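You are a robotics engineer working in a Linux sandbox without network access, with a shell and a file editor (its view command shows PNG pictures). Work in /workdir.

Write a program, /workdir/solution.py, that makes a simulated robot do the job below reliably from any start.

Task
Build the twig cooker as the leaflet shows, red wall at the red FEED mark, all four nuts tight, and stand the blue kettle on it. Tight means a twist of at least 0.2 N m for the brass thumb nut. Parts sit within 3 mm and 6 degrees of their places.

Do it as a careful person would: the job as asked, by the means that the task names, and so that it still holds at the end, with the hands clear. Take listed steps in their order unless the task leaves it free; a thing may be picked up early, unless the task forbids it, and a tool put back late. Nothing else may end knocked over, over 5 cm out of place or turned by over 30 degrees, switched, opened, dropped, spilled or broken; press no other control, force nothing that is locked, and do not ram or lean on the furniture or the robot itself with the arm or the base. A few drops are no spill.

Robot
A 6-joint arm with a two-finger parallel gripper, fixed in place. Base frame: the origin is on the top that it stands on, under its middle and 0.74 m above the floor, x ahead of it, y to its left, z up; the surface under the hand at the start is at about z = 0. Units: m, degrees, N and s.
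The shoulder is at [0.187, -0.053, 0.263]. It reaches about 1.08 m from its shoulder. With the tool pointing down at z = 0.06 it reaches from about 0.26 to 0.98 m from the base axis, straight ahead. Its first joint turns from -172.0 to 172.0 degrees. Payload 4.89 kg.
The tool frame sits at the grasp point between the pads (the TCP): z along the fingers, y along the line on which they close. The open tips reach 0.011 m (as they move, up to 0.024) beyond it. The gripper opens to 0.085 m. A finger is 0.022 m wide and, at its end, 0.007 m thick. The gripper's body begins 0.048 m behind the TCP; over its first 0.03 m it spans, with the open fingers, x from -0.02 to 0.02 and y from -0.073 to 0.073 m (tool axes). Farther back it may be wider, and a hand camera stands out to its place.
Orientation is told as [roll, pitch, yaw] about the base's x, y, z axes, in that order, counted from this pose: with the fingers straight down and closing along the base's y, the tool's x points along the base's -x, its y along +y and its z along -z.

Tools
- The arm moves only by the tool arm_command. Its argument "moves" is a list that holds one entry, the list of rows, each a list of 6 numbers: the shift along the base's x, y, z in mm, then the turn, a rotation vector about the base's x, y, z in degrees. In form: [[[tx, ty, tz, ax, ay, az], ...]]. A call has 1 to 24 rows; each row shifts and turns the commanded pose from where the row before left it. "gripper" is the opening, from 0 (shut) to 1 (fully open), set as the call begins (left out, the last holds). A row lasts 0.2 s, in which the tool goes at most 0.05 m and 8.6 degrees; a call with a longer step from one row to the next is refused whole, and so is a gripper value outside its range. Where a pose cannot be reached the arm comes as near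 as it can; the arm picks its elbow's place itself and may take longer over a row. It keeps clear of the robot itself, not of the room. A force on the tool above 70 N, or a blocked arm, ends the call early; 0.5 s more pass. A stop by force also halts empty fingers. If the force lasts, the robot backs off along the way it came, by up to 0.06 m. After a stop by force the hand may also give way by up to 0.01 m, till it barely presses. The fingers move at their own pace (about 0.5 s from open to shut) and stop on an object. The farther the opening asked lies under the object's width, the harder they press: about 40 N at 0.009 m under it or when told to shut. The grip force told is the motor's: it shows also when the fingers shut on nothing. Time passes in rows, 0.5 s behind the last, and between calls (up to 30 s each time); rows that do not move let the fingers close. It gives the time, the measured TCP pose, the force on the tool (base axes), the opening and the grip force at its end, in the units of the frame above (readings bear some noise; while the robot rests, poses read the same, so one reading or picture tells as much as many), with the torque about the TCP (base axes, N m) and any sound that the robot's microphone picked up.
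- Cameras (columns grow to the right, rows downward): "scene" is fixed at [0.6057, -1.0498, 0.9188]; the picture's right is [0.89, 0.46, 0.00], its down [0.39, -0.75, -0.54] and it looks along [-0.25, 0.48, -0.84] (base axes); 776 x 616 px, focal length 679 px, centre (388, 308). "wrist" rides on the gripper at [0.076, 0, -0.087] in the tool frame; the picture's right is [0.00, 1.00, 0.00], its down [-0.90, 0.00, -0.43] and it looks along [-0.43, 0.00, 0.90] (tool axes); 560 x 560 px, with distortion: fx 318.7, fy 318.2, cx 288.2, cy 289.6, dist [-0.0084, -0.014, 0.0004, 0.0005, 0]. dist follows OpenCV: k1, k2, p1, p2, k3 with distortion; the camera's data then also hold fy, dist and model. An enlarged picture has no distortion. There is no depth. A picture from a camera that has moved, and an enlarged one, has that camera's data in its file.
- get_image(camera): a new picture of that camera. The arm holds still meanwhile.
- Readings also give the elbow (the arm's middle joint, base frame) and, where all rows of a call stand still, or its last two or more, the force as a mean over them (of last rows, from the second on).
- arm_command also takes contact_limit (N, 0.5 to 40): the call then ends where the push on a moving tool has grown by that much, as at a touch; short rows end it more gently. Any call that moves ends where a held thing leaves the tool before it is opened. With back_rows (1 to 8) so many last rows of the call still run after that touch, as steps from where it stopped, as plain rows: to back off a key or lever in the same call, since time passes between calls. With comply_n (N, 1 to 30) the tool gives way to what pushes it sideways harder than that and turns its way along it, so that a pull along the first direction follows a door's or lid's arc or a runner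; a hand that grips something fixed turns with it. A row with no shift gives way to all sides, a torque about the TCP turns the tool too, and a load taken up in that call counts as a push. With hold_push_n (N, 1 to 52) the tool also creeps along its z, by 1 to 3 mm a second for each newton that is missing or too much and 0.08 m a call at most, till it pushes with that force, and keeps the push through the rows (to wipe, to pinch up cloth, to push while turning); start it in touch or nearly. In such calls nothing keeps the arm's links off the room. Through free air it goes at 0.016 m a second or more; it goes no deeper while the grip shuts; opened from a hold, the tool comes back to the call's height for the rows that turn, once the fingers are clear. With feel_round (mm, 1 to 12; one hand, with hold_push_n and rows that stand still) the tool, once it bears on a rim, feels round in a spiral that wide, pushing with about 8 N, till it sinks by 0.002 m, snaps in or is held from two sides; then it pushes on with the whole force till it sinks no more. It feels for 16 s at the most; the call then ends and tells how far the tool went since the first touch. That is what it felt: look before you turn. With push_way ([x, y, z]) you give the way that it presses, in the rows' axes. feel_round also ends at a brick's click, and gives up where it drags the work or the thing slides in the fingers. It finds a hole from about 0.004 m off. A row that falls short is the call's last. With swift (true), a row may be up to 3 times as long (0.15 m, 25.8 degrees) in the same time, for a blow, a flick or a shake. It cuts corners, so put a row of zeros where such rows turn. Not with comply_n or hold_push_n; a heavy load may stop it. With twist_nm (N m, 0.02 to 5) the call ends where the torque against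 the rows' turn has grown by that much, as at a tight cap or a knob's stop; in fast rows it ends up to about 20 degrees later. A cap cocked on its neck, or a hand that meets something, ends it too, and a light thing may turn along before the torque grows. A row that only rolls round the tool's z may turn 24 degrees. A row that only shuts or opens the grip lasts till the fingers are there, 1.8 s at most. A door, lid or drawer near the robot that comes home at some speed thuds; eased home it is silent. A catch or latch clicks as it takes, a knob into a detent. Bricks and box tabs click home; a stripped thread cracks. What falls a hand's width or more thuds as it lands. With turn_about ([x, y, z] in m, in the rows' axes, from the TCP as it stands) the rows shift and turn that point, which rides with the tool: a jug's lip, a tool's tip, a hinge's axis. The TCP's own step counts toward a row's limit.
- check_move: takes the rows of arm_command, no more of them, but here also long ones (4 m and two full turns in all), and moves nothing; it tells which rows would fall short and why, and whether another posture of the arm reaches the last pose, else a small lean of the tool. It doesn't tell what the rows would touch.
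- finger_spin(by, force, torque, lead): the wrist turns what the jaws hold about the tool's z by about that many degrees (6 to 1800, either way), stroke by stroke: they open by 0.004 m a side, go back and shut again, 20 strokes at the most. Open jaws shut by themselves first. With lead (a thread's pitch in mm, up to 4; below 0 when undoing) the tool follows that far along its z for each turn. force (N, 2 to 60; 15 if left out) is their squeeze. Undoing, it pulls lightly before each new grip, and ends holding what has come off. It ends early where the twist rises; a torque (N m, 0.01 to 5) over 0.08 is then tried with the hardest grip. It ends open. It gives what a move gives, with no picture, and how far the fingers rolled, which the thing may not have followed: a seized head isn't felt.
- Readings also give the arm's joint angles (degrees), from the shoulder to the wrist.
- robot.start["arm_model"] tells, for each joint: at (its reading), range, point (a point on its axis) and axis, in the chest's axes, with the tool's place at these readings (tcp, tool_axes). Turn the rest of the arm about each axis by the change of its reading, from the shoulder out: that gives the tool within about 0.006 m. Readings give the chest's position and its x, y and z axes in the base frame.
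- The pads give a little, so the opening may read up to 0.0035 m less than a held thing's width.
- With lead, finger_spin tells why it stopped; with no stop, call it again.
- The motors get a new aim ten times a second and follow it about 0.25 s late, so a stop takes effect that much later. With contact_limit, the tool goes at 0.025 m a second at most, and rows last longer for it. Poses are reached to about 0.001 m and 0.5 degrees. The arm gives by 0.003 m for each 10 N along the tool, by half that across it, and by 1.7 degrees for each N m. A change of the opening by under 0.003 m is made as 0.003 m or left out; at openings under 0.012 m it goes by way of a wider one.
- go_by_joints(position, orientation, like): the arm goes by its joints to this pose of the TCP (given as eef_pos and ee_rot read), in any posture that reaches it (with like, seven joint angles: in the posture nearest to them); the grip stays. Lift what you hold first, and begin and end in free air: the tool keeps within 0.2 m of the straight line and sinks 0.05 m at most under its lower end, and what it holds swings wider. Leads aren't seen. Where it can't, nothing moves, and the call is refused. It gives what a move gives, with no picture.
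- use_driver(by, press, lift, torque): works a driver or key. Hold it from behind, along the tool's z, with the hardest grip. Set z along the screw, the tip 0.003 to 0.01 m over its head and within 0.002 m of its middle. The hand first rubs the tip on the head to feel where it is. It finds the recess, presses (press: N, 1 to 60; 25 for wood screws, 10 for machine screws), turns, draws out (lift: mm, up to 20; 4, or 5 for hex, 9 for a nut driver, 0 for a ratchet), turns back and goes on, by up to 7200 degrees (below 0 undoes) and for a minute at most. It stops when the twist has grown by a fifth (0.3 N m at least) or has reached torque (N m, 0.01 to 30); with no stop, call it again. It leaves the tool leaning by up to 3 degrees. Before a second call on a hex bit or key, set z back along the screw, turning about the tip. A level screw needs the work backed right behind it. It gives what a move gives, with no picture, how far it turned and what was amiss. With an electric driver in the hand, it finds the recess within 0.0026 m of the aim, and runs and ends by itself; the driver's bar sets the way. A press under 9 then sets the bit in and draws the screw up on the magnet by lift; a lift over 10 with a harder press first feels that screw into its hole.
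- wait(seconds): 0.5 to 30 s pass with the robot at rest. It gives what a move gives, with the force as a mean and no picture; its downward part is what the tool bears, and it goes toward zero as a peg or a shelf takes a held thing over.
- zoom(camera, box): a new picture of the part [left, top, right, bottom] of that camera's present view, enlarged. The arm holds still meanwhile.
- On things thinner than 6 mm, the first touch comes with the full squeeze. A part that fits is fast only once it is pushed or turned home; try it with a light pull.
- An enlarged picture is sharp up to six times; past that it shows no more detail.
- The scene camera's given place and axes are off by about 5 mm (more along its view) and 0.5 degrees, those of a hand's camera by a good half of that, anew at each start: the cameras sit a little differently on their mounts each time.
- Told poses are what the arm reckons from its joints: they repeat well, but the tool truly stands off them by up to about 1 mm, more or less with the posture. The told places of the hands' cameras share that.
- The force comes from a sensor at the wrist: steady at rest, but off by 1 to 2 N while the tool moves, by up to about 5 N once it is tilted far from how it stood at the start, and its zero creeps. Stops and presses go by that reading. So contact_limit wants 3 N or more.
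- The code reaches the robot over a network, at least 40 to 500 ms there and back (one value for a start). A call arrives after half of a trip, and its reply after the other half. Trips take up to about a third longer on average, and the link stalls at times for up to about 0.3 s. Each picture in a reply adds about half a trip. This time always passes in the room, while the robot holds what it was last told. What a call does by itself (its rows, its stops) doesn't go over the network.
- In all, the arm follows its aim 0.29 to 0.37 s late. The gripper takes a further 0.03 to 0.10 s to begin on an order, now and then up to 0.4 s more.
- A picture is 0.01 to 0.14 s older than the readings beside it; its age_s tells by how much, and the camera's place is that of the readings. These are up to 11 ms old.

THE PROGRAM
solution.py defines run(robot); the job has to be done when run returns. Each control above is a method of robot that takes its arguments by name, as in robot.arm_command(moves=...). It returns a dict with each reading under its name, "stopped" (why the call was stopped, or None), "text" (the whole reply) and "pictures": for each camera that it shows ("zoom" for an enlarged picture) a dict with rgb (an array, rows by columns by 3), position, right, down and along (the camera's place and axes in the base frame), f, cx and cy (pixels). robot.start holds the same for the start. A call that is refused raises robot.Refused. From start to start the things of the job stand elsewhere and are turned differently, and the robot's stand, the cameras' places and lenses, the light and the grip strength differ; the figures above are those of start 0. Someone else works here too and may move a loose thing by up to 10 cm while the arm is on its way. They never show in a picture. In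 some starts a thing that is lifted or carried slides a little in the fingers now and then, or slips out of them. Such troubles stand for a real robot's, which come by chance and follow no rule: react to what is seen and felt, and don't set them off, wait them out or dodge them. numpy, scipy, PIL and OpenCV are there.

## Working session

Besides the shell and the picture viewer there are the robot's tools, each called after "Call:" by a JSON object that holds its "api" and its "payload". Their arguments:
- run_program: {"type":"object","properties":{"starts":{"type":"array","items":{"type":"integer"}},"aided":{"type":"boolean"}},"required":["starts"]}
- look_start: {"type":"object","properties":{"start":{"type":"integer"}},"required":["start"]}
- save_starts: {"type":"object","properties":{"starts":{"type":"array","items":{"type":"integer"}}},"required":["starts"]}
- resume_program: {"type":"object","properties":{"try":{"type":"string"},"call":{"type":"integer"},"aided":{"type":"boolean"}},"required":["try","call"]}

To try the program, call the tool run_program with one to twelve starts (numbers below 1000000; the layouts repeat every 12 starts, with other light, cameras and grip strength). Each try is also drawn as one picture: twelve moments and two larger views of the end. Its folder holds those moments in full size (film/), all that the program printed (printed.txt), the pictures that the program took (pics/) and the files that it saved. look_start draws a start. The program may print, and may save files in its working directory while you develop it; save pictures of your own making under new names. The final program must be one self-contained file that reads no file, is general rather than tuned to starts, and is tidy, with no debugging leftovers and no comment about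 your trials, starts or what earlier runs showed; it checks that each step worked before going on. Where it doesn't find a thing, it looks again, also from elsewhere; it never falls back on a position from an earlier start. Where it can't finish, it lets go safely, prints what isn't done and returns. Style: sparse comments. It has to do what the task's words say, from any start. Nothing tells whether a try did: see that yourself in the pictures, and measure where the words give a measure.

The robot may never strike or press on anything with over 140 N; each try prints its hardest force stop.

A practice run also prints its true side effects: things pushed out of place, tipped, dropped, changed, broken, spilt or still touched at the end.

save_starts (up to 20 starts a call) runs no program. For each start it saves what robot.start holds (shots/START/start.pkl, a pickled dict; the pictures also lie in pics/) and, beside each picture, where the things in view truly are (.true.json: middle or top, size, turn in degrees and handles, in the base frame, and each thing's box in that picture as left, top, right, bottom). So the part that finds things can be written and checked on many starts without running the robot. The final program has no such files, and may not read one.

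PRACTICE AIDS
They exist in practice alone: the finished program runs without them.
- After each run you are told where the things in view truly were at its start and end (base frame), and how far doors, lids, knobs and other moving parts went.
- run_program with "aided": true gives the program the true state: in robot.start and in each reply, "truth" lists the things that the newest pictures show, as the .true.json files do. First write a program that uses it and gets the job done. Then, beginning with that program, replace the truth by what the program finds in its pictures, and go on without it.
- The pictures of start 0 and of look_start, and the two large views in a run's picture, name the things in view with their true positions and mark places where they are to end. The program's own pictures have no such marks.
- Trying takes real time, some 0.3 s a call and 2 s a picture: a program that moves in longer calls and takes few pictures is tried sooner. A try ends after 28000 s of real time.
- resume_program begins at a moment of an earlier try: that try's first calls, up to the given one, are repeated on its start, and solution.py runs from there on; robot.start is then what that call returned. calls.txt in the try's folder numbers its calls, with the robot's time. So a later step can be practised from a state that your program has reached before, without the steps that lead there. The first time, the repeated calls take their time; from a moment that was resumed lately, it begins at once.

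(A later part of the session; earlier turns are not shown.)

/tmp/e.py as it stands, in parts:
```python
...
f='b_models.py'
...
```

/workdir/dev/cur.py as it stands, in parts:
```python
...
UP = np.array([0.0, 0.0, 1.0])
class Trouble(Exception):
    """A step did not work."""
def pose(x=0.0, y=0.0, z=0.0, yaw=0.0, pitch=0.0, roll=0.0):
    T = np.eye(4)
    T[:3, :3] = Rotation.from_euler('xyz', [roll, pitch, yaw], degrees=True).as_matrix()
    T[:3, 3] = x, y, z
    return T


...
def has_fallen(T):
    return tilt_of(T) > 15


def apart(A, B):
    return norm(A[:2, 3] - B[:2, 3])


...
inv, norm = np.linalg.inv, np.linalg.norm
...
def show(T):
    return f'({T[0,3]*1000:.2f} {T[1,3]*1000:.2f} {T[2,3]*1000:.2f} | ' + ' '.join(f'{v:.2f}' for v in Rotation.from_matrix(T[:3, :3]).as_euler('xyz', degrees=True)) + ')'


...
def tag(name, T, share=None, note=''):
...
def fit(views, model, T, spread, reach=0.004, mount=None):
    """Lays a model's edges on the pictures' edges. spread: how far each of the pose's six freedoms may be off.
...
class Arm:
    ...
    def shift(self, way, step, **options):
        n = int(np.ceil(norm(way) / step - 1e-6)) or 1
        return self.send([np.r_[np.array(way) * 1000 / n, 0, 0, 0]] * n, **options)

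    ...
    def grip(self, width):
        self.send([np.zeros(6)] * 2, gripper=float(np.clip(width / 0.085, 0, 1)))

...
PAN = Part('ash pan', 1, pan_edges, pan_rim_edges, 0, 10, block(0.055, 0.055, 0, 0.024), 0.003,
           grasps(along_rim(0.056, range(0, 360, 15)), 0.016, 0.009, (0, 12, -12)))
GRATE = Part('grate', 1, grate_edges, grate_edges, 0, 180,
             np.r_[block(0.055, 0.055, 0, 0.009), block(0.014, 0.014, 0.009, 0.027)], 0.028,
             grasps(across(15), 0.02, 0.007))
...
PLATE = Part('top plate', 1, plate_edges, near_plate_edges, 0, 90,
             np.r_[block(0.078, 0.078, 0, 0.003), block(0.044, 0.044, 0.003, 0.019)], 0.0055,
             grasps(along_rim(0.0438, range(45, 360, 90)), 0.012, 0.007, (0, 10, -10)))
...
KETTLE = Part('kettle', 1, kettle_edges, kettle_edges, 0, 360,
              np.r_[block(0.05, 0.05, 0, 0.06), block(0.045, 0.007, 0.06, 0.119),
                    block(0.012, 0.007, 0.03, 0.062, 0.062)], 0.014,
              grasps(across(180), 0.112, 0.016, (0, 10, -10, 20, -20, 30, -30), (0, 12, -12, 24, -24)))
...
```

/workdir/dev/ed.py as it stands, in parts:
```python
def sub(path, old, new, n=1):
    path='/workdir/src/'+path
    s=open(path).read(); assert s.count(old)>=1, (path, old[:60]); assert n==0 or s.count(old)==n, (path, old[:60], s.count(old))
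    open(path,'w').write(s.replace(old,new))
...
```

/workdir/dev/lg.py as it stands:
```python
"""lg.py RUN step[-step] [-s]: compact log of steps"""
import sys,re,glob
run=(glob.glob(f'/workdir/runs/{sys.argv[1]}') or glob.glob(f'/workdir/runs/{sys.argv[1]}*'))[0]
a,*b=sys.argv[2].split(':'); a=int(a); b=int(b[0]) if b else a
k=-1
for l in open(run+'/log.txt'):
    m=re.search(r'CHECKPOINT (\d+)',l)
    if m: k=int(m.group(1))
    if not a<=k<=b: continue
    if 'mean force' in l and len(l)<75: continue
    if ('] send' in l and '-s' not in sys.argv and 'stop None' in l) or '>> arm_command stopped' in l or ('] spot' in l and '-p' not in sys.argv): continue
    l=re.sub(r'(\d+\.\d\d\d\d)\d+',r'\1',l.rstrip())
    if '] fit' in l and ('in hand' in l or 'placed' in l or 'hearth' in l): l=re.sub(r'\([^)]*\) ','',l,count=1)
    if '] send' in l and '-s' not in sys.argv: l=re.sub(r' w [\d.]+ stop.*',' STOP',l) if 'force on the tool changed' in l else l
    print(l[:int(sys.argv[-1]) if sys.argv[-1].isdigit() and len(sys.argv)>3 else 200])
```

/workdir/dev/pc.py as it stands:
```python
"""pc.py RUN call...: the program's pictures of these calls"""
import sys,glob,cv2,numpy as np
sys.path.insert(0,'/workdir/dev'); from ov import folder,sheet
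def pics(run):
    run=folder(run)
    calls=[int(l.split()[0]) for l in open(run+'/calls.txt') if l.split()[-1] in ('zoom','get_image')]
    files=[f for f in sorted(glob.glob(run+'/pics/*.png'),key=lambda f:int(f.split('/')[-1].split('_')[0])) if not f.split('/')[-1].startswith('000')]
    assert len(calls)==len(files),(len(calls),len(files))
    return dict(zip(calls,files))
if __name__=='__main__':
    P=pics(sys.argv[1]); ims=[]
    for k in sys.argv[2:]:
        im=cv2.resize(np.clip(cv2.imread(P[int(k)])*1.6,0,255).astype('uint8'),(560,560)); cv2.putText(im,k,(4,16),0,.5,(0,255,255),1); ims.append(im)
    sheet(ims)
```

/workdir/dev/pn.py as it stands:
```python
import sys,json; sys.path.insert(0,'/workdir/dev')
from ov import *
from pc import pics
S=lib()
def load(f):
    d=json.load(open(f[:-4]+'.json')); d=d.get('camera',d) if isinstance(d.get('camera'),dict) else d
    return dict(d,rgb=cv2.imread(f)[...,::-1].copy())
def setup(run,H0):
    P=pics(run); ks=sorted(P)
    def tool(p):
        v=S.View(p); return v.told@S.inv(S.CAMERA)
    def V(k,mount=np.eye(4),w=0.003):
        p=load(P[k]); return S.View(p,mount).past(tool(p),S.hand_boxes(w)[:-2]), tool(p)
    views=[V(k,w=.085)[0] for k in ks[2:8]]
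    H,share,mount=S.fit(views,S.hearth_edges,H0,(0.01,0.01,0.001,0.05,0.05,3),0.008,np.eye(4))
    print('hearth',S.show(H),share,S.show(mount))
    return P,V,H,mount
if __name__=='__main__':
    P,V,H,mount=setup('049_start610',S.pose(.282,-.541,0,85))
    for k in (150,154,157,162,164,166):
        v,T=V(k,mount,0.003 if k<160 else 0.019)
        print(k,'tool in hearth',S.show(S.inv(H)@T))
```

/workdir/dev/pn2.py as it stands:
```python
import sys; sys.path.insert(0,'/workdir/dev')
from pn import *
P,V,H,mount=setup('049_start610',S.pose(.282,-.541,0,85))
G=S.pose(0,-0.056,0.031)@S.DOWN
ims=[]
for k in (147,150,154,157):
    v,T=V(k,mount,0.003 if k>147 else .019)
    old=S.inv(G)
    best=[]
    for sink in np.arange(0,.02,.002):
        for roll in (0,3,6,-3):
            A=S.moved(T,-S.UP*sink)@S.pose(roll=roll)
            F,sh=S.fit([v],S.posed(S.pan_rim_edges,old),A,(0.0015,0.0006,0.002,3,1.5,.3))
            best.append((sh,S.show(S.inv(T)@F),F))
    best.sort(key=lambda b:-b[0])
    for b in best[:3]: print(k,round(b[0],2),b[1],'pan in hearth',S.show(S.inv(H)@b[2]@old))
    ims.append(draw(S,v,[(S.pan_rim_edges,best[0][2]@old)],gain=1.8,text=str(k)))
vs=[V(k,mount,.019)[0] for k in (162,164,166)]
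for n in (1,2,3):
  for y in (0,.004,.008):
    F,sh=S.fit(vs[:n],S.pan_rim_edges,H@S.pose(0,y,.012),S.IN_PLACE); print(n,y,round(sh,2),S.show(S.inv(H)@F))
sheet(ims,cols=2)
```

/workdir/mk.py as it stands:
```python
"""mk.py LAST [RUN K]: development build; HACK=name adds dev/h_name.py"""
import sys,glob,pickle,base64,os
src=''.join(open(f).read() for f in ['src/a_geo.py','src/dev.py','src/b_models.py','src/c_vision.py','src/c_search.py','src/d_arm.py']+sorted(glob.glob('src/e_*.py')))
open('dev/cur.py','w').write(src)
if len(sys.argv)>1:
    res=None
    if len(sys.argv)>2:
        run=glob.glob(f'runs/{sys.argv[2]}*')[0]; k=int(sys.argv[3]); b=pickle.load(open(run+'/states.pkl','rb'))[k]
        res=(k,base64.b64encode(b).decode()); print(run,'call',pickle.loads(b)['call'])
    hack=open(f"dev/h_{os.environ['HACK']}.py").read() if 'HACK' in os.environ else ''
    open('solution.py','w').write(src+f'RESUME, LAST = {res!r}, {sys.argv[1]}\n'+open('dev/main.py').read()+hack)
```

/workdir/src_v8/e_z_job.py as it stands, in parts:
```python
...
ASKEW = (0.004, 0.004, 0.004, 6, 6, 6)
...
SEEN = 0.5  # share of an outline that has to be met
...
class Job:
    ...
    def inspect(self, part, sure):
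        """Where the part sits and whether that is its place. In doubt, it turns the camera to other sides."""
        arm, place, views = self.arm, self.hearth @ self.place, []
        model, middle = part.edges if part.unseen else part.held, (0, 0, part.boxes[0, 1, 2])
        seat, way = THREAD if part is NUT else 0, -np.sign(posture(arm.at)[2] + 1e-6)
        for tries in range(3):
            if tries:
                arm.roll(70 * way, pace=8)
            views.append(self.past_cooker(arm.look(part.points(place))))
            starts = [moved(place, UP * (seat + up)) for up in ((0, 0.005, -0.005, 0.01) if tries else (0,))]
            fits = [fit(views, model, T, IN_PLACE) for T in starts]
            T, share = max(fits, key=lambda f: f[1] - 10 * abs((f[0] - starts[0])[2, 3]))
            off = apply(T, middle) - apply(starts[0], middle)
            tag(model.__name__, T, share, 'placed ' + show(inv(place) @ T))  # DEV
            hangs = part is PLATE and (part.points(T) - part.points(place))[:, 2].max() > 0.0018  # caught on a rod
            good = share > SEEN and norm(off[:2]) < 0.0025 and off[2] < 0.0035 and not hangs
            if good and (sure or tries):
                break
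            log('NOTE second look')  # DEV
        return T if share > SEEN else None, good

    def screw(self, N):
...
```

View /workdir/v/a.png

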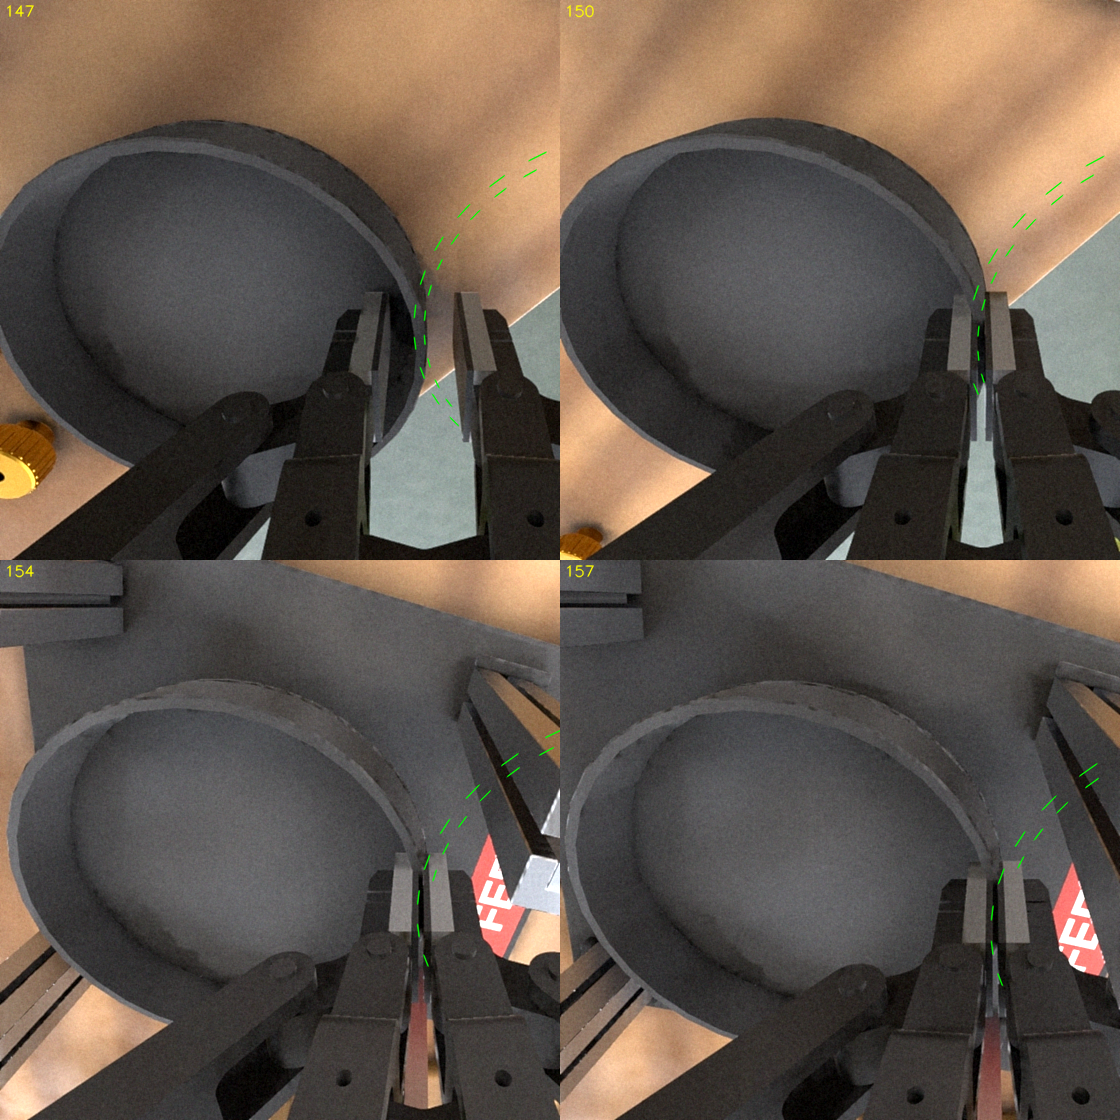

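```bash
cd /workdir && sed -i 's/G=S.pose(0,-0.056,0.031)@S.DOWN/G=S.pose(0,-0.056,0.031,180)@S.DOWN/; s/^for n in (1,2,3):/for n in ():/' dev/pn2.py && python dev/pn2.py
```

```text
hearth (282.50 -539.89 0.03 | 0.03 -0.02 84.94) 0.9597765363128492 (-0.82 0.93 -2.65 | 0.08 -0.26 0.01)
147 0.82 (0.05 -0.44 -0.91 | 0.10 0.04 0.00) pan in hearth (247.20 -178.32 -0.29 | 0.01 0.03 49.57)
147 0.82 (0.05 -0.44 -0.86 | 0.13 0.05 0.00) pan in hearth (247.19 -178.32 -0.31 | 0.04 0.01 49.57)
147 0.82 (0.04 -0.43 -0.83 | 0.14 0.06 0.00) pan in hearth (247.19 -178.31 -0.32 | 0.05 0.00 49.57)
150 0.83 (0.45 -0.00 -0.22 | 0.27 0.13 0.02) pan in hearth (247.97 -178.33 39.25 | 0.44 -0.44 49.53)
150 0.79 (0.51 0.01 -0.67 | 0.04 0.03 0.02) pan in hearth (248.08 -178.42 39.48 | 0.21 -0.34 49.54)
150 0.79 (0.50 0.01 -0.59 | 0.08 0.05 0.02) pan in hearth (248.06 -178.40 39.44 | 0.25 -0.35 49.54)
154 0.83 (-0.50 -0.57 6.22 | 0.45 -0.04 -0.02) pan in hearth (-0.32 1.09 34.93 | 0.76 0.09 15.11)
154 0.81 (-0.47 -0.55 6.04 | 0.36 -0.04 -0.02) pan in hearth (-0.27 1.03 35.03 | 0.67 0.08 15.11)
154 0.81 (-0.72 -0.69 7.32 | 0.94 -0.11 -0.03) pan in hearth (-0.68 1.39 34.32 | 1.25 0.15 15.13)
157 0.92 (-0.32 -0.59 5.14 | -0.18 -0.26 -0.01) pan in hearth (0.29 0.22 17.72 | -0.40 -0.03 15.11)
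157 0.92 (-0.31 -0.53 5.10 | -0.18 -0.24 -0.01) pan in hearth (0.33 0.18 17.77 | -0.39 -0.06 15.11)
157 0.92 (-0.33 -0.57 5.18 | -0.15 -0.24 -0.01) pan in hearth (0.30 0.22 17.71 | -0.37 -0.06 15.11)
```

View /workdir/v/a.png

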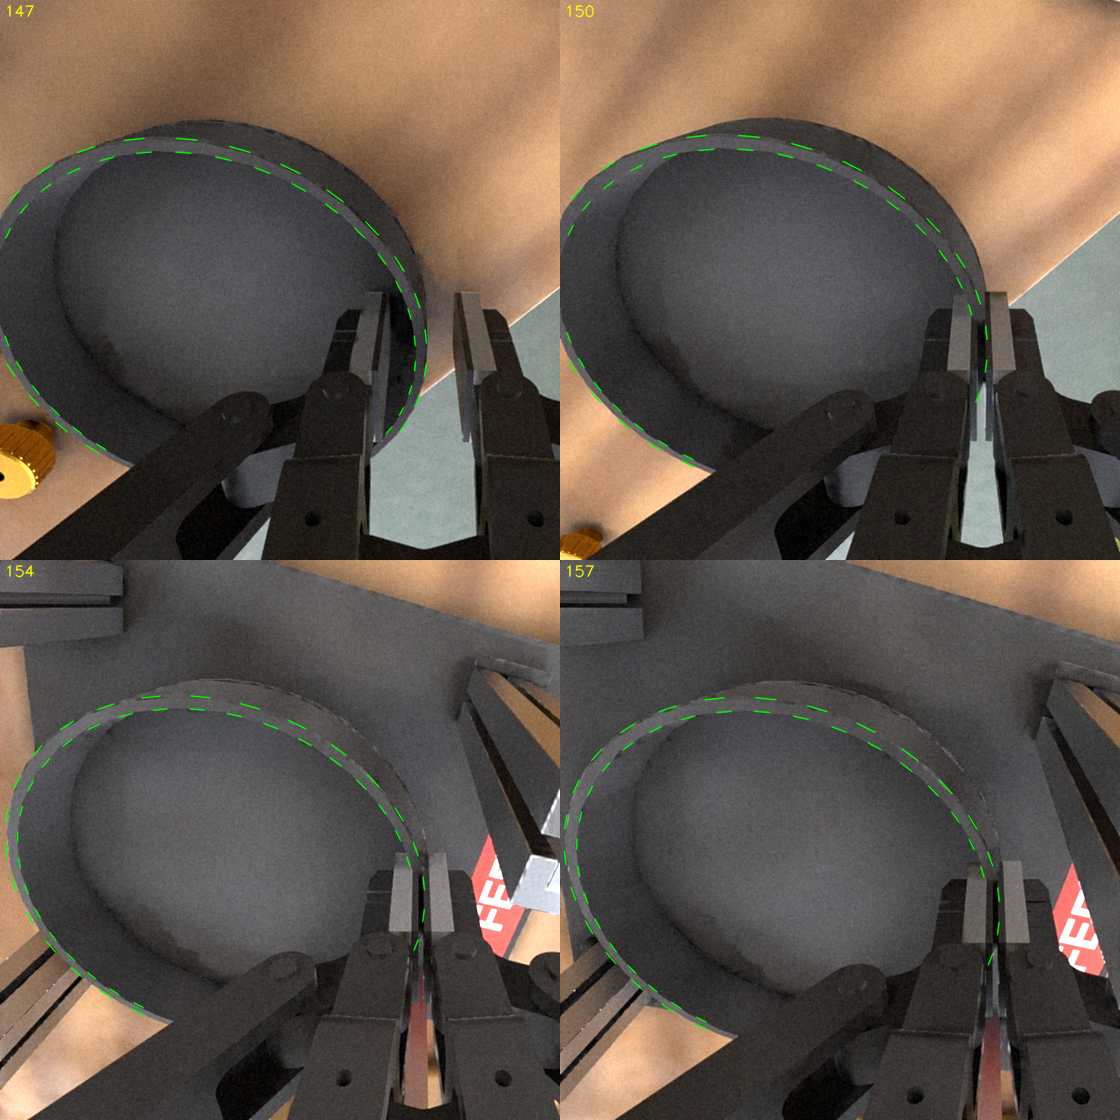

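```bash
cd /workdir && python mk.py 5
```

```text
(no output)
```

Call:
{"api": "run_program", "payload": {"starts": [610,609], "aided": true}}

```text
start 610: the program ran to its end; ended at 332 s after 185 calls; force stops 0; side effects: none; picture: runs/050_start610/film.png
truly, at the start (base frame, m): cooker hearth middle [0.293, -0.542, 0.065], turned 85.0 degrees; grooved post middle [0.319, -0.915, 0.062], turned 97.0 degrees; grooved post middle [0.313, -0.866, 0.062], turned 97.0 degrees; grooved post middle [0.25, -0.924, 0.062], turned 97.0 degrees; grooved post middle [0.243, -0.875, 0.062], turned 97.0 degrees; feed wall middle [0.361, -0.732, 0.06], turned 103.0 degrees; vented wall middle [0.312, -0.743, 0.06], turned 103.0 degrees; vented wall middle [0.263, -0.754, 0.06], turned 103.0 degrees; vented wall middle [0.215, -0.765, 0.06], turned 103.0 degrees; ash pan middle [0.42, -0.311, 0.012], turned 102.0 degrees; fire grate middle [0.456, -0.132, 0.014], turned 76.0 degrees; top plate middle [0.246, -0.288, 0.01], turned 95.0 degrees; pot bar middle [0.46, -0.71, 0.022], turned 103.0 degrees; pot bar middle [0.411, -0.721, 0.022], turned 103.0 degrees; blue billy kettle middle [0.198, -0.089, 0.06], turned -158.0 degrees; brass thumb nut middle [0.46, -0.611, 0.009], turned 82.0 degrees
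truly, at the end (base frame, m): cooker hearth middle [0.293, -0.542, 0.065], turned 85.0 degrees; grooved post middle [0.341, -0.612, 0.062], turned 85.0 degrees; grooved post middle [0.223, -0.47, 0.062], turned 85.0 degrees; grooved post middle [0.353, -0.482, 0.062], turned 85.0 degrees; grooved post middle [0.211, -0.6, 0.062], turned 85.0 degrees; feed wall middle [0.361, -0.732, 0.06], turned 103.0 degrees; vented wall middle [0.312, -0.743, 0.06], turned 103.0 degrees; vented wall middle [0.263, -0.754, 0.06], turned 103.0 degrees; vented wall middle [0.215, -0.765, 0.06], turned 103.0 degrees; ash pan middle [0.282, -0.54, 0.024], turned 71.0 degrees; fire grate middle [0.456, -0.132, 0.014], turned 76.0 degrees; top plate middle [0.246, -0.288, 0.01], turned 95.0 degrees; pot bar middle [0.46, -0.71, 0.022], turned 103.0 degrees; pot bar middle [0.411, -0.721, 0.022], turned 103.0 degrees; blue billy kettle middle [0.198, -0.089, 0.06], turned -158.0 degrees; brass thumb nut middle [0.46, -0.611, 0.009], turned 82.0 degrees
the arm did not get to [ 0.463 -0.274  0.193]: stopped in row 1: the held thing left the tool; the commanded pose is now the measured one; trying again

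start 609: the program ran to its end; ended at 293 s after 166 calls; force stops 0; side effects: none; picture: runs/050_start609/film.png
truly, at the start (base frame, m): cooker hearth middle [0.289, -0.531, 0.065], turned 104.0 degrees; grooved post middle [0.281, -0.898, 0.062], turned 99.0 degrees; grooved post middle [0.273, -0.849, 0.062], turned 99.0 degrees; grooved post middle [0.212, -0.909, 0.062], turned 99.0 degrees; grooved post middle [0.204, -0.86, 0.062], turned 99.0 degrees; feed wall middle [0.345, -0.735, 0.06], turned 83.0 degrees; vented wall middle [0.295, -0.728, 0.06], turned 83.0 degrees; vented wall middle [0.246, -0.722, 0.06], turned 83.0 degrees; vented wall middle [0.196, -0.715, 0.06], turned 83.0 degrees; ash pan middle [0.4, -0.316, 0.012], turned 90.0 degrees; fire grate middle [0.435, -0.122, 0.014], turned 79.0 degrees; top plate middle [0.227, -0.301, 0.01], turned 73.0 degrees; pot bar middle [0.445, -0.748, 0.022], turned 83.0 degrees; pot bar middle [0.395, -0.741, 0.022], turned 83.0 degrees; blue billy kettle middle [0.231, -0.085, 0.06], turned 153.0 degrees; brass thumb nut middle [0.469, -0.635, 0.009], turned 87.0 degrees
truly, at the end (base frame, m): cooker hearth middle [0.289, -0.531, 0.065], turned 104.0 degrees; grooved post middle [0.356, -0.582, 0.062], turned 104.0 degrees; grooved post middle [0.199, -0.486, 0.062], turned 104.0 degrees; grooved post middle [0.325, -0.455, 0.062], turned 104.0 degrees; grooved post middle [0.23, -0.613, 0.062], turned 104.0 degrees; feed wall middle [0.345, -0.735, 0.06], turned 83.0 degrees; vented wall middle [0.295, -0.728, 0.06], turned 83.0 degrees; vented wall middle [0.246, -0.722, 0.06], turned 83.0 degrees; vented wall middle [0.196, -0.715, 0.06], turned 83.0 degrees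; ash pan middle [0.278, -0.534, 0.024], turned 64.0 degrees; fire grate middle [0.435, -0.122, 0.014], turned 79.0 degrees; top plate middle [0.227, -0.301, 0.01], turned 73.0 degrees; pot bar middle [0.445, -0.748, 0.022], turned 83.0 degrees; pot bar middle [0.395, -0.741, 0.022], turned 83.0 degrees; blue billy kettle middle [0.231, -0.085, 0.06], turned 153.0 degrees; brass thumb nut middle [0.469, -0.635, 0.009], turned 87.0 degrees
```

```bash
cd /workdir && cp dev/final_4.py solution.py; python dev/lg.py 050_start610 4:4 -s 190 | tail -24; python dev/lg.py 050_start609 4:4 -s 190 | tail -24;  python dev/pc.py 049_start609 143 147 148 150 155 157; sed -n 143,165p runs/049_start609/calls.txt | tr '\n' ';'
```

```text
[164 303s] send 9 {'contact_limit': 6} [ 0.4692 -0.2703  0.0302] F [-0.6 -0.2  0.2] M [0.03, -0.07, 0.0] w 0.0188 stop None
[165 303s] fit pan_edges (425.37 -305.82 -0.85 | -0.00 -0.00 84.60) 1.0 shot 51  TRUE [-0.4 -1.2  0.9] tilt 0
[166 305s] send 2 {'gripper': 0.0} [ 0.4692 -0.2702  0.0302] F [-0.8  0.1  0.8] M [0.11, -0.06, 0.0] w 0.0036 stop None
[166 305s] hold vs nominal (0.50 -0.48 0.05 | -0.10 0.00 -0.00) grip 35.9 0.0036
[167 307s] send 8 {} [ 0.4691 -0.2696  0.0702] F [ 0.  -0.2 -1.8] M [0.1, -0.07, -0.01] w 0.0036 stop None
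[168 307s] fit pan_rim_edges 0.85 shot 52 in hand (0.43 0.51 -0.10 | -0.02 -0.01 0.02) TRUE [-0.3 -0.5  0.9] tilt 0
[169 310s] send 6 {} [ 0.4687 -0.27    0.1914] F [ 0.1 -0.2 -1.6] M [0.1, -0.04, -0.01] w 0.0036 stop None
[170 313s] send 12 {} [ 0.3379 -0.5312  0.191 ] F [-0.5  0.4 -1.7] M [-0.03, -0.14, -0.01] w 0.0036 stop None
[171 315s] send 6 {} [ 0.3378 -0.5312  0.0732] F [-0.5 -0.5 -1.1] M [0.08, -0.16, 0.0] w 0.0036 stop None
[172 315s] fit pan_rim_edges 0.81 shot 53 in hand (0.17 0.26 -0.05 | -0.01 0.21 0.01) TRUE [-0.4 -1.3  0.7] tilt 0
[173 315s] fit hearth_edges 0.79 shot 54 hearth (0.07 -0.19 0.05 | 0.00 0.00 -0.01)
[174 317s] send 4 {} [ 0.3377 -0.5312  0.0478] F [-0.4 -1.  -1.7] M [0.17, -0.14, 0.01] w 0.0036 stop None
[174 317s] lined up 1 [ 0.0498 -0.1438  0.2356] [-0.0756 -0.0517  0.105 ]
[175 317s] fit pan_rim_edges 0.83 shot 55 in hand (-0.09 -0.56 1.73 | 0.44 -0.56 -0.00) TRUE [-0.4 -0.   1.5] tilt 0
[176 319s] send 4 {} [ 0.3373 -0.5313  0.05  ] F [-0.2 -0.3 -2. ] M [0.05, -0.11, 0.0] w 0.0036 stop None
[177 321s] send 4 {} [ 0.3372 -0.5311  0.0498] F [ 0.2 -0.2 -1.7] M [0.05, -0.05, 0.0] w 0.0036 stop None
[177 321s] lined up 2 [ 0.1212 -0.0903  0.2258] [0.1334 0.2485 0.1063]
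[178 321s] fit pan_rim_edges 0.88 shot 56 in hand (0.18 -0.19 -1.12 | -0.27 0.48 0.01) TRUE [-0.  -0.6  1.3] tilt 1
[179 324s] send 8 {'contact_limit': 4} [ 0.3373 -0.531   0.0443] F [-0.1 -0.1 -1.4] M [0.03, -0.09, 0.0] w 0.0036 stop None
[180 326s] send 9 {'contact_limit': 6} [ 0.3376 -0.5314  0.0422] F [-0.3 -0.3  0.4] M [-0.08, 0.01, 0.01] w 0.0036 stop stopped in row 7: the force on the tool changed by as much as was aske
[180 326s] bottom (0.11 -0.04 10.33 | -0.06 -0.21 -30.11)
[181 327s] send 2 {'gripper': 0.2235} [ 0.3376 -0.5313  0.0422] F [-0.1 -0.2 -0.1] M [0.03, -0.01, 0.01] w 0.0188 stop None
[182 330s] send 7 {} [ 0.3374 -0.531   0.1841] F [-0.1  0.1 -0.1] M [-0.02, -0.03, -0.01] w 0.0188 stop None
[183 330s] fit pan_rim_edges 0.9 shot 57 placed (0.13 -0.24 -0.72 | 0.12 0.13 0.00) TRUE [-0.6 -0.1  0.6] tilt 0
[145 262s] fit pan_edges (398.48 -316.28 -1.01 | 0.00 -0.00 100.52) 0.95 shot 47  TRUE [1.5 0.3 1. ] tilt 0
[146 264s] send 2 {'gripper': 0.0} [ 0.3478 -0.3404  0.0299] F [ 0.7 -0.5  0.5] M [0.18, 0.12, 0.0] w 0.0041 stop None
[146 264s] hold vs nominal (-0.07 0.13 -0.09 | -0.20 -0.00 -0.32) grip 38.2 0.0041
[147 266s] send 8 {} [ 0.3479 -0.3397  0.0704] F [-0.3 -0.1 -1.9] M [-0.03, 0.02, 0.0] w 0.0041 stop None
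[148 266s] fit pan_rim_edges 0.87 shot 48 in hand (0.56 -1.12 0.49 | -0.04 0.00 -0.02) TRUE [1.  0.1 1.2] tilt 0
[149 269s] send 6 {} [ 0.3477 -0.3399  0.1917] F [ 0.2  1.1 -1.5] M [-0.18, 0.1, -0.01] w 0.0041 stop None
[150 272s] send 10 {} [ 0.2194 -0.5351  0.1916] F [ 0.2  0.3 -1.4] M [-0.05, 0.13, 0.01] w 0.0041 stop None
[151 274s] send 6 {} [ 0.2195 -0.5352  0.0728] F [-0.1 -0.2  0. ] M [0.02, 0.09, 0.0] w 0.0041 stop None
[152 274s] fit pan_rim_edges 0.83 shot 49 in hand (-0.57 -0.93 -0.18 | 0.13 -0.07 0.02) TRUE [ 0.5 -0.   1.2] tilt 0
[153 274s] fit hearth_edges 0.77 shot 50 hearth (0.73 -0.78 -0.19 | -0.00 0.00 -0.13)
[154 276s] send 4 {} [ 0.22   -0.5337  0.048 ] F [-0.8 -0.5 -0.6] M [0.07, -0.01, 0.01] w 0.0041 stop None
[154 276s] lined up 1 [ 0.0601  0.2078 -0.3233] [ 0.0508  0.1386 -0.0237]
[155 276s] fit pan_rim_edges 0.86 shot 51 in hand (0.04 0.23 2.78 | -0.99 -0.35 -0.00) TRUE [1.2 0.5 2.8] tilt 0
[156 278s] send 4 {} [ 0.2214 -0.5332  0.0506] F [-0.1  0.3 -1.7] M [-0.04, 0.09, -0.01] w 0.0041 stop None
[157 280s] send 4 {} [ 0.2198 -0.5342  0.051 ] F [ 0.2  0.4 -1.1] M [-0.08, 0.12, -0.02] w 0.0041 stop None
[158 282s] send 4 {} [ 0.2207 -0.5336  0.0504] F [-0.4  0.9 -2.1] M [-0.16, 0.02, -0.02] w 0.0041 stop None
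[158 282s] lined up 3 [-0.0623  0.0618  0.0616] [ 0.1034  0.1244 -0.0295]
[159 282s] fit pan_rim_edges 0.87 shot 52 in hand (-0.06 -0.41 -1.79 | 0.57 0.55 0.00) TRUE [0.7 0.2 1.2] tilt 1
[160 284s] send 8 {'contact_limit': 4} [ 0.2216 -0.533   0.0442] F [ 0.3  0.  -0.6] M [-0.03, 0.13, 0.0] w 0.0041 stop None
[161 286s] send 8 {'contact_limit': 6} [ 0.221  -0.5333  0.0419] F [-1.2  0.1  1. ] M [-0.06, -0.16, 0.04] w 0.0041 stop stopped in row 6: the force on the tool changed by as much as was ask
[161 286s] bottom (0.19 -0.74 10.16 | 0.01 -0.25 -29.98)
[162 288s] send 2 {'gripper': 0.2235} [ 0.2212 -0.5334  0.0418] F [-0.5 -0.3  0.1] M [0.04, -0.06, 0.01] w 0.0188 stop None
[163 290s] send 7 {} [ 0.2212 -0.5331  0.184 ] F [-0.4  0.1 -0.1] M [-0.02, -0.05, -0.01] w 0.0188 stop None
[164 290s] fit pan_rim_edges 0.89 shot 53 placed (0.18 0.39 -0.39 | -0.09 0.02 -0.00) TRUE [ 2.2 -0.   0.7] tilt 0
143 257.0 s zoom;144 259.3 s arm_command;145 262.1 s arm_command;146 264.1 s arm_command;147 264.3 s zoom;148 264.9 s get_image;149 266.6 s arm_command;150 266.8 s zoom;151 269.3 s arm_command;152 271.0 s arm_command;153 272.3 s arm_command;154 274.3 s arm_command;155 274.4 s zoom;156 277.2 s arm_command;157 277.4 s zoom;158 280.6 s arm_command;159 280.7 s zoom;160 282.1 s arm_command;161 287.9 s arm_command;162 288.1 s zoom;163 293.8 s arm_command;164 294.7 s arm_command;165 294.9 s zoom;
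```

View /workdir/v/a.png

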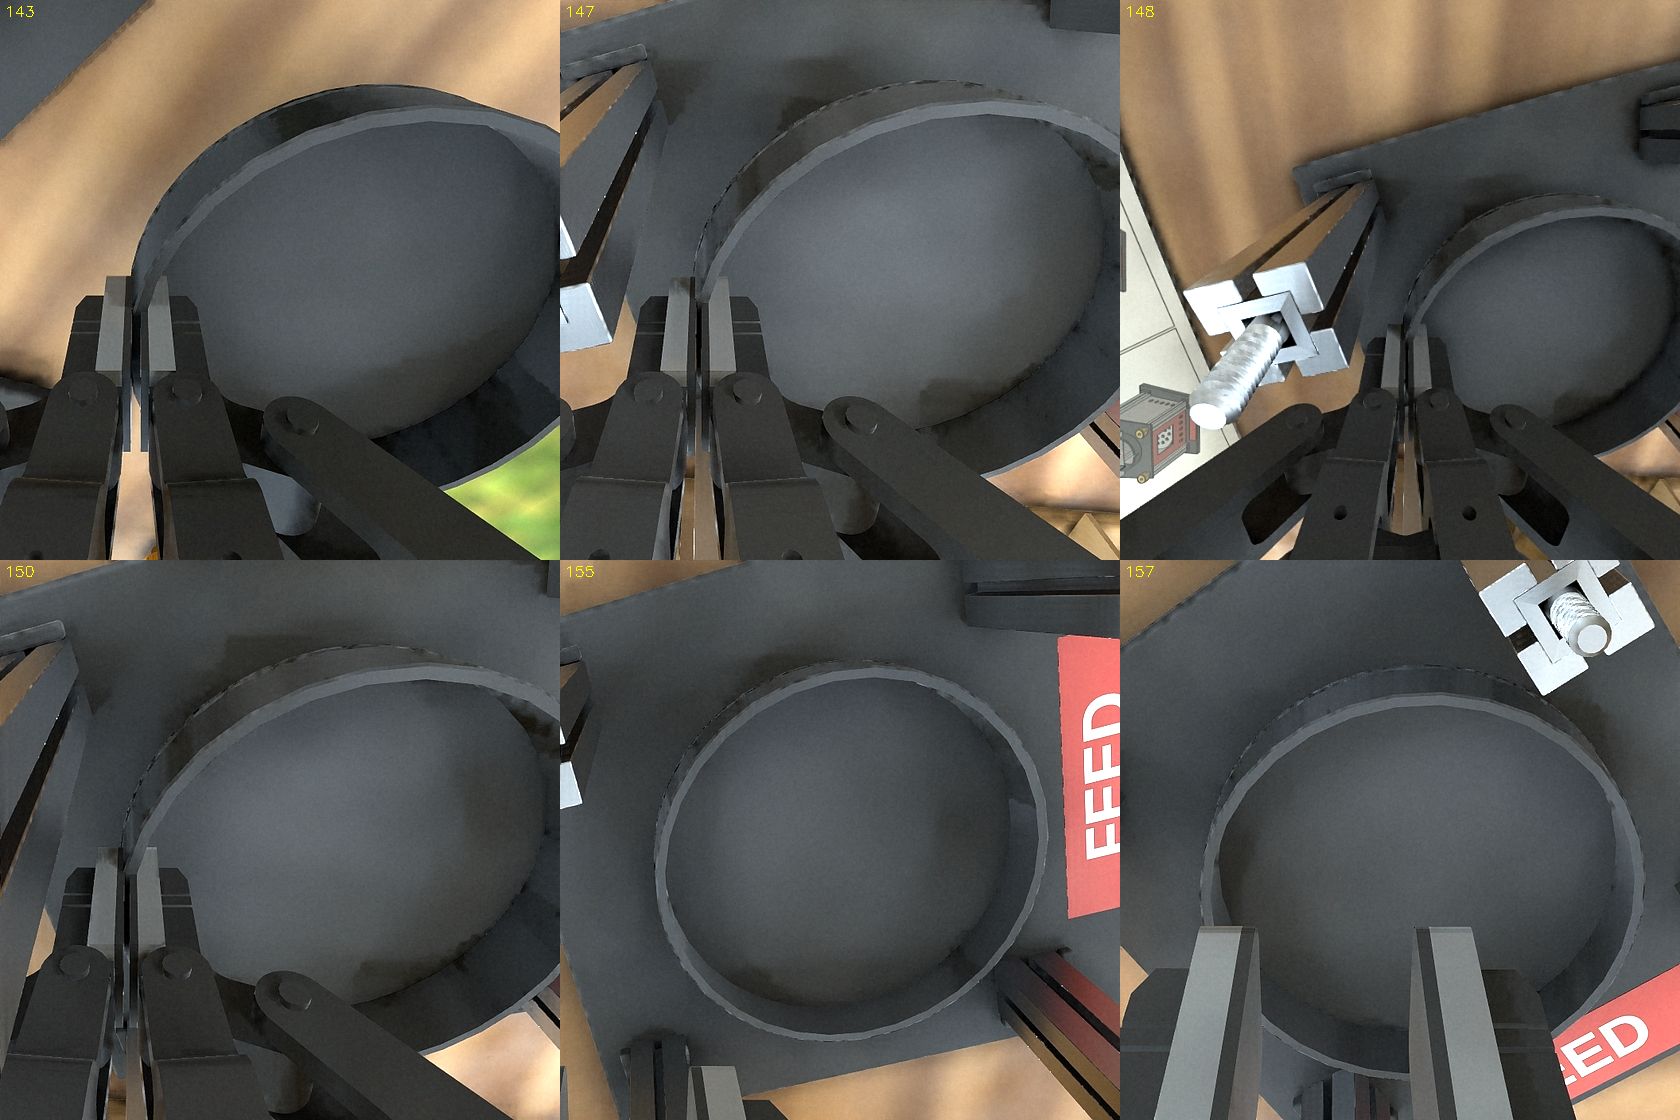

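```bash
cd /workdir && cat > dev/pn3.py <<'EOF'
import sys,time; sys.path.insert(0,'/workdir/dev')
from pn import *
def stray(views,model,place):
    steps=np.linspace(-0.021,0.021,7)
    fits=[S.fit(views,model,place@S.pose(x,y,z),S.ASKEW,0.006) for x in steps for y in steps for z in (0,0.015)]
    return sorted(fits,key=lambda f:-f[1])
for run,H0,groups in (('049_start609',S.pose(.2775,-.534,0,104),((155,157,159),(174,176,178),(212,214,216),(242,244))),('049_start610',S.pose(.282,-.541,0,85),((162,164,166),))):
    P,V,H,mount=setup(run,H0)
    for g in groups:
        vs=[V(k,mount,.019)[0] for k in g]
        t=time.process_time(); f=stray(vs,S.pan_rim_edges,H@S.pose(z=.012))
        print(g,'tool',S.show(S.inv(H)@V(g[0])[1]),round(time.process_time()-t,1),'s')
        far=[x for x in f if S.apart(x[0],f[0][0])>.003][:1]
        for T,sh in f[:2]+far: print('   ',round(sh,2),S.show(S.inv(H)@T))
        print('    hits',sum(S.apart(x[0],f[0][0])<.001 for x in f))
EOF
python dev/pn3.py
```

```text
hearth (275.88 -534.38 0.06 | 0.13 -0.04 104.10) 0.959731543624161 (-0.24 -0.58 4.33 | 0.02 0.21 -0.47)
(155, 157, 159) tool (15.77 55.74 183.55 | -179.79 -0.19 -15.50) 5.2 s
    0.91 (-1.31 -7.35 10.54 | -0.56 -0.00 -3.83)
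    0.91 (-1.26 -7.32 10.53 | -0.37 0.11 -1.71)
    0.44 (-1.83 -10.56 13.37 | -7.05 1.45 0.55)
    hits 10
(174, 176, 178) tool (-54.12 9.53 210.41 | 179.57 0.56 74.88) 5.4 s
    0.98 (-6.35 -2.53 11.26 | 0.23 -0.43 2.67)
    0.98 (-6.35 -2.54 11.25 | 0.18 -0.43 3.16)
    0.41 (-2.01 -5.54 10.39 | -6.48 -10.43 0.60)
    hits 11
(212, 214, 216) tool (15.41 54.52 183.25 | -178.32 -0.07 -15.05) 5.1 s
    0.92 (-1.59 -7.26 10.92 | -0.26 0.07 2.10)
    0.91 (-1.56 -7.25 10.92 | -0.20 0.01 -5.06)
    0.45 (-5.46 -9.26 22.01 | -7.69 11.26 -1.78)
    hits 9
(242, 244) tool (16.16 55.44 182.71 | -179.74 -0.23 -15.30) 2.2 s
    0.93 (0.57 1.53 11.44 | -0.14 0.16 0.00)
    0.92 (0.55 1.53 11.42 | -0.13 0.18 -0.01)
    0.43 (8.69 3.38 24.40 | 8.63 1.47 -0.18)
    hits 8
hearth (282.50 -539.89 0.03 | 0.03 -0.02 84.94) 0.9597765363128492 (-0.82 0.93 -2.65 | 0.08 -0.26 0.01)
(162, 164, 166) tool (15.09 -54.36 183.42 | 179.63 -0.32 15.08) 5.0 s
    0.93 (-2.07 7.64 11.35 | 0.19 0.02 0.20)
    0.92 (-2.07 7.64 11.34 | 0.17 0.04 -0.08)
    0.44 (0.88 3.91 4.44 | -7.80 -5.61 1.45)
    hits 9
```

```bash
cd /workdir && cat > /tmp/edit.py <<'EOF'
import sys; sys.path.insert(0,'/workdir/dev')
from ed import *
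sub('e_z_job.py', """        return T if share > SEEN else None, good
""", """        return T if share > SEEN else self.stray(part, views), good

    def stray(self, part, views):
        \"\"\"Where a round or flat part lies that has missed its place by a good bit, if it lies there at all.\"\"\"
        if part.lies or part.unseen:
            return None
        steps = np.linspace(-0.021, 0.021, 7)
        starts = [self.hearth @ self.place @ pose(x, y, z) for x in steps for y in steps for z in (0, 0.015)]
        T, share = max((fit(views, part.held, T, ASKEW, 0.006) for T in starts), key=lambda f: f[1])
        tag(part.held.__name__, T, share, 'stray ' + show(inv(self.hearth @ self.place) @ T))  # DEV
        return T if share > part.least and not has_fallen(T) else None
""")
EOF
python /tmp/edit.py; cat > dev/h_stray.py <<'EOF'
def HACK(job):
    arm, real = job.arm, job.lower
    rng = np.random.default_rng(int(abs(job.robot.start['eef_pos'][0]) * 1e5))
    todo = {PAN: 0.014, GRATE: 0.014, PLATE: 0.011, KETTLE: 0.016}

    def lower(entry):
        part = job.part
        if part in todo:
            far = todo.pop(part) * rng.uniform(0.55, 1)
            arm.shift(pose(yaw=rng.uniform(0, 360))[:3, 0] * far, 0.005, contact_limit=4)
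            arm.grip(part.width + 0.012)
            arm.shift(UP * 0.04, 0.01)
            arm.grip(0)
            raise Trouble(f'DROP {far:.4f}')
        return real(entry)
    job.lower = lower
EOF
HACK=stray python mk.py 18
```

```text
(no output)
```

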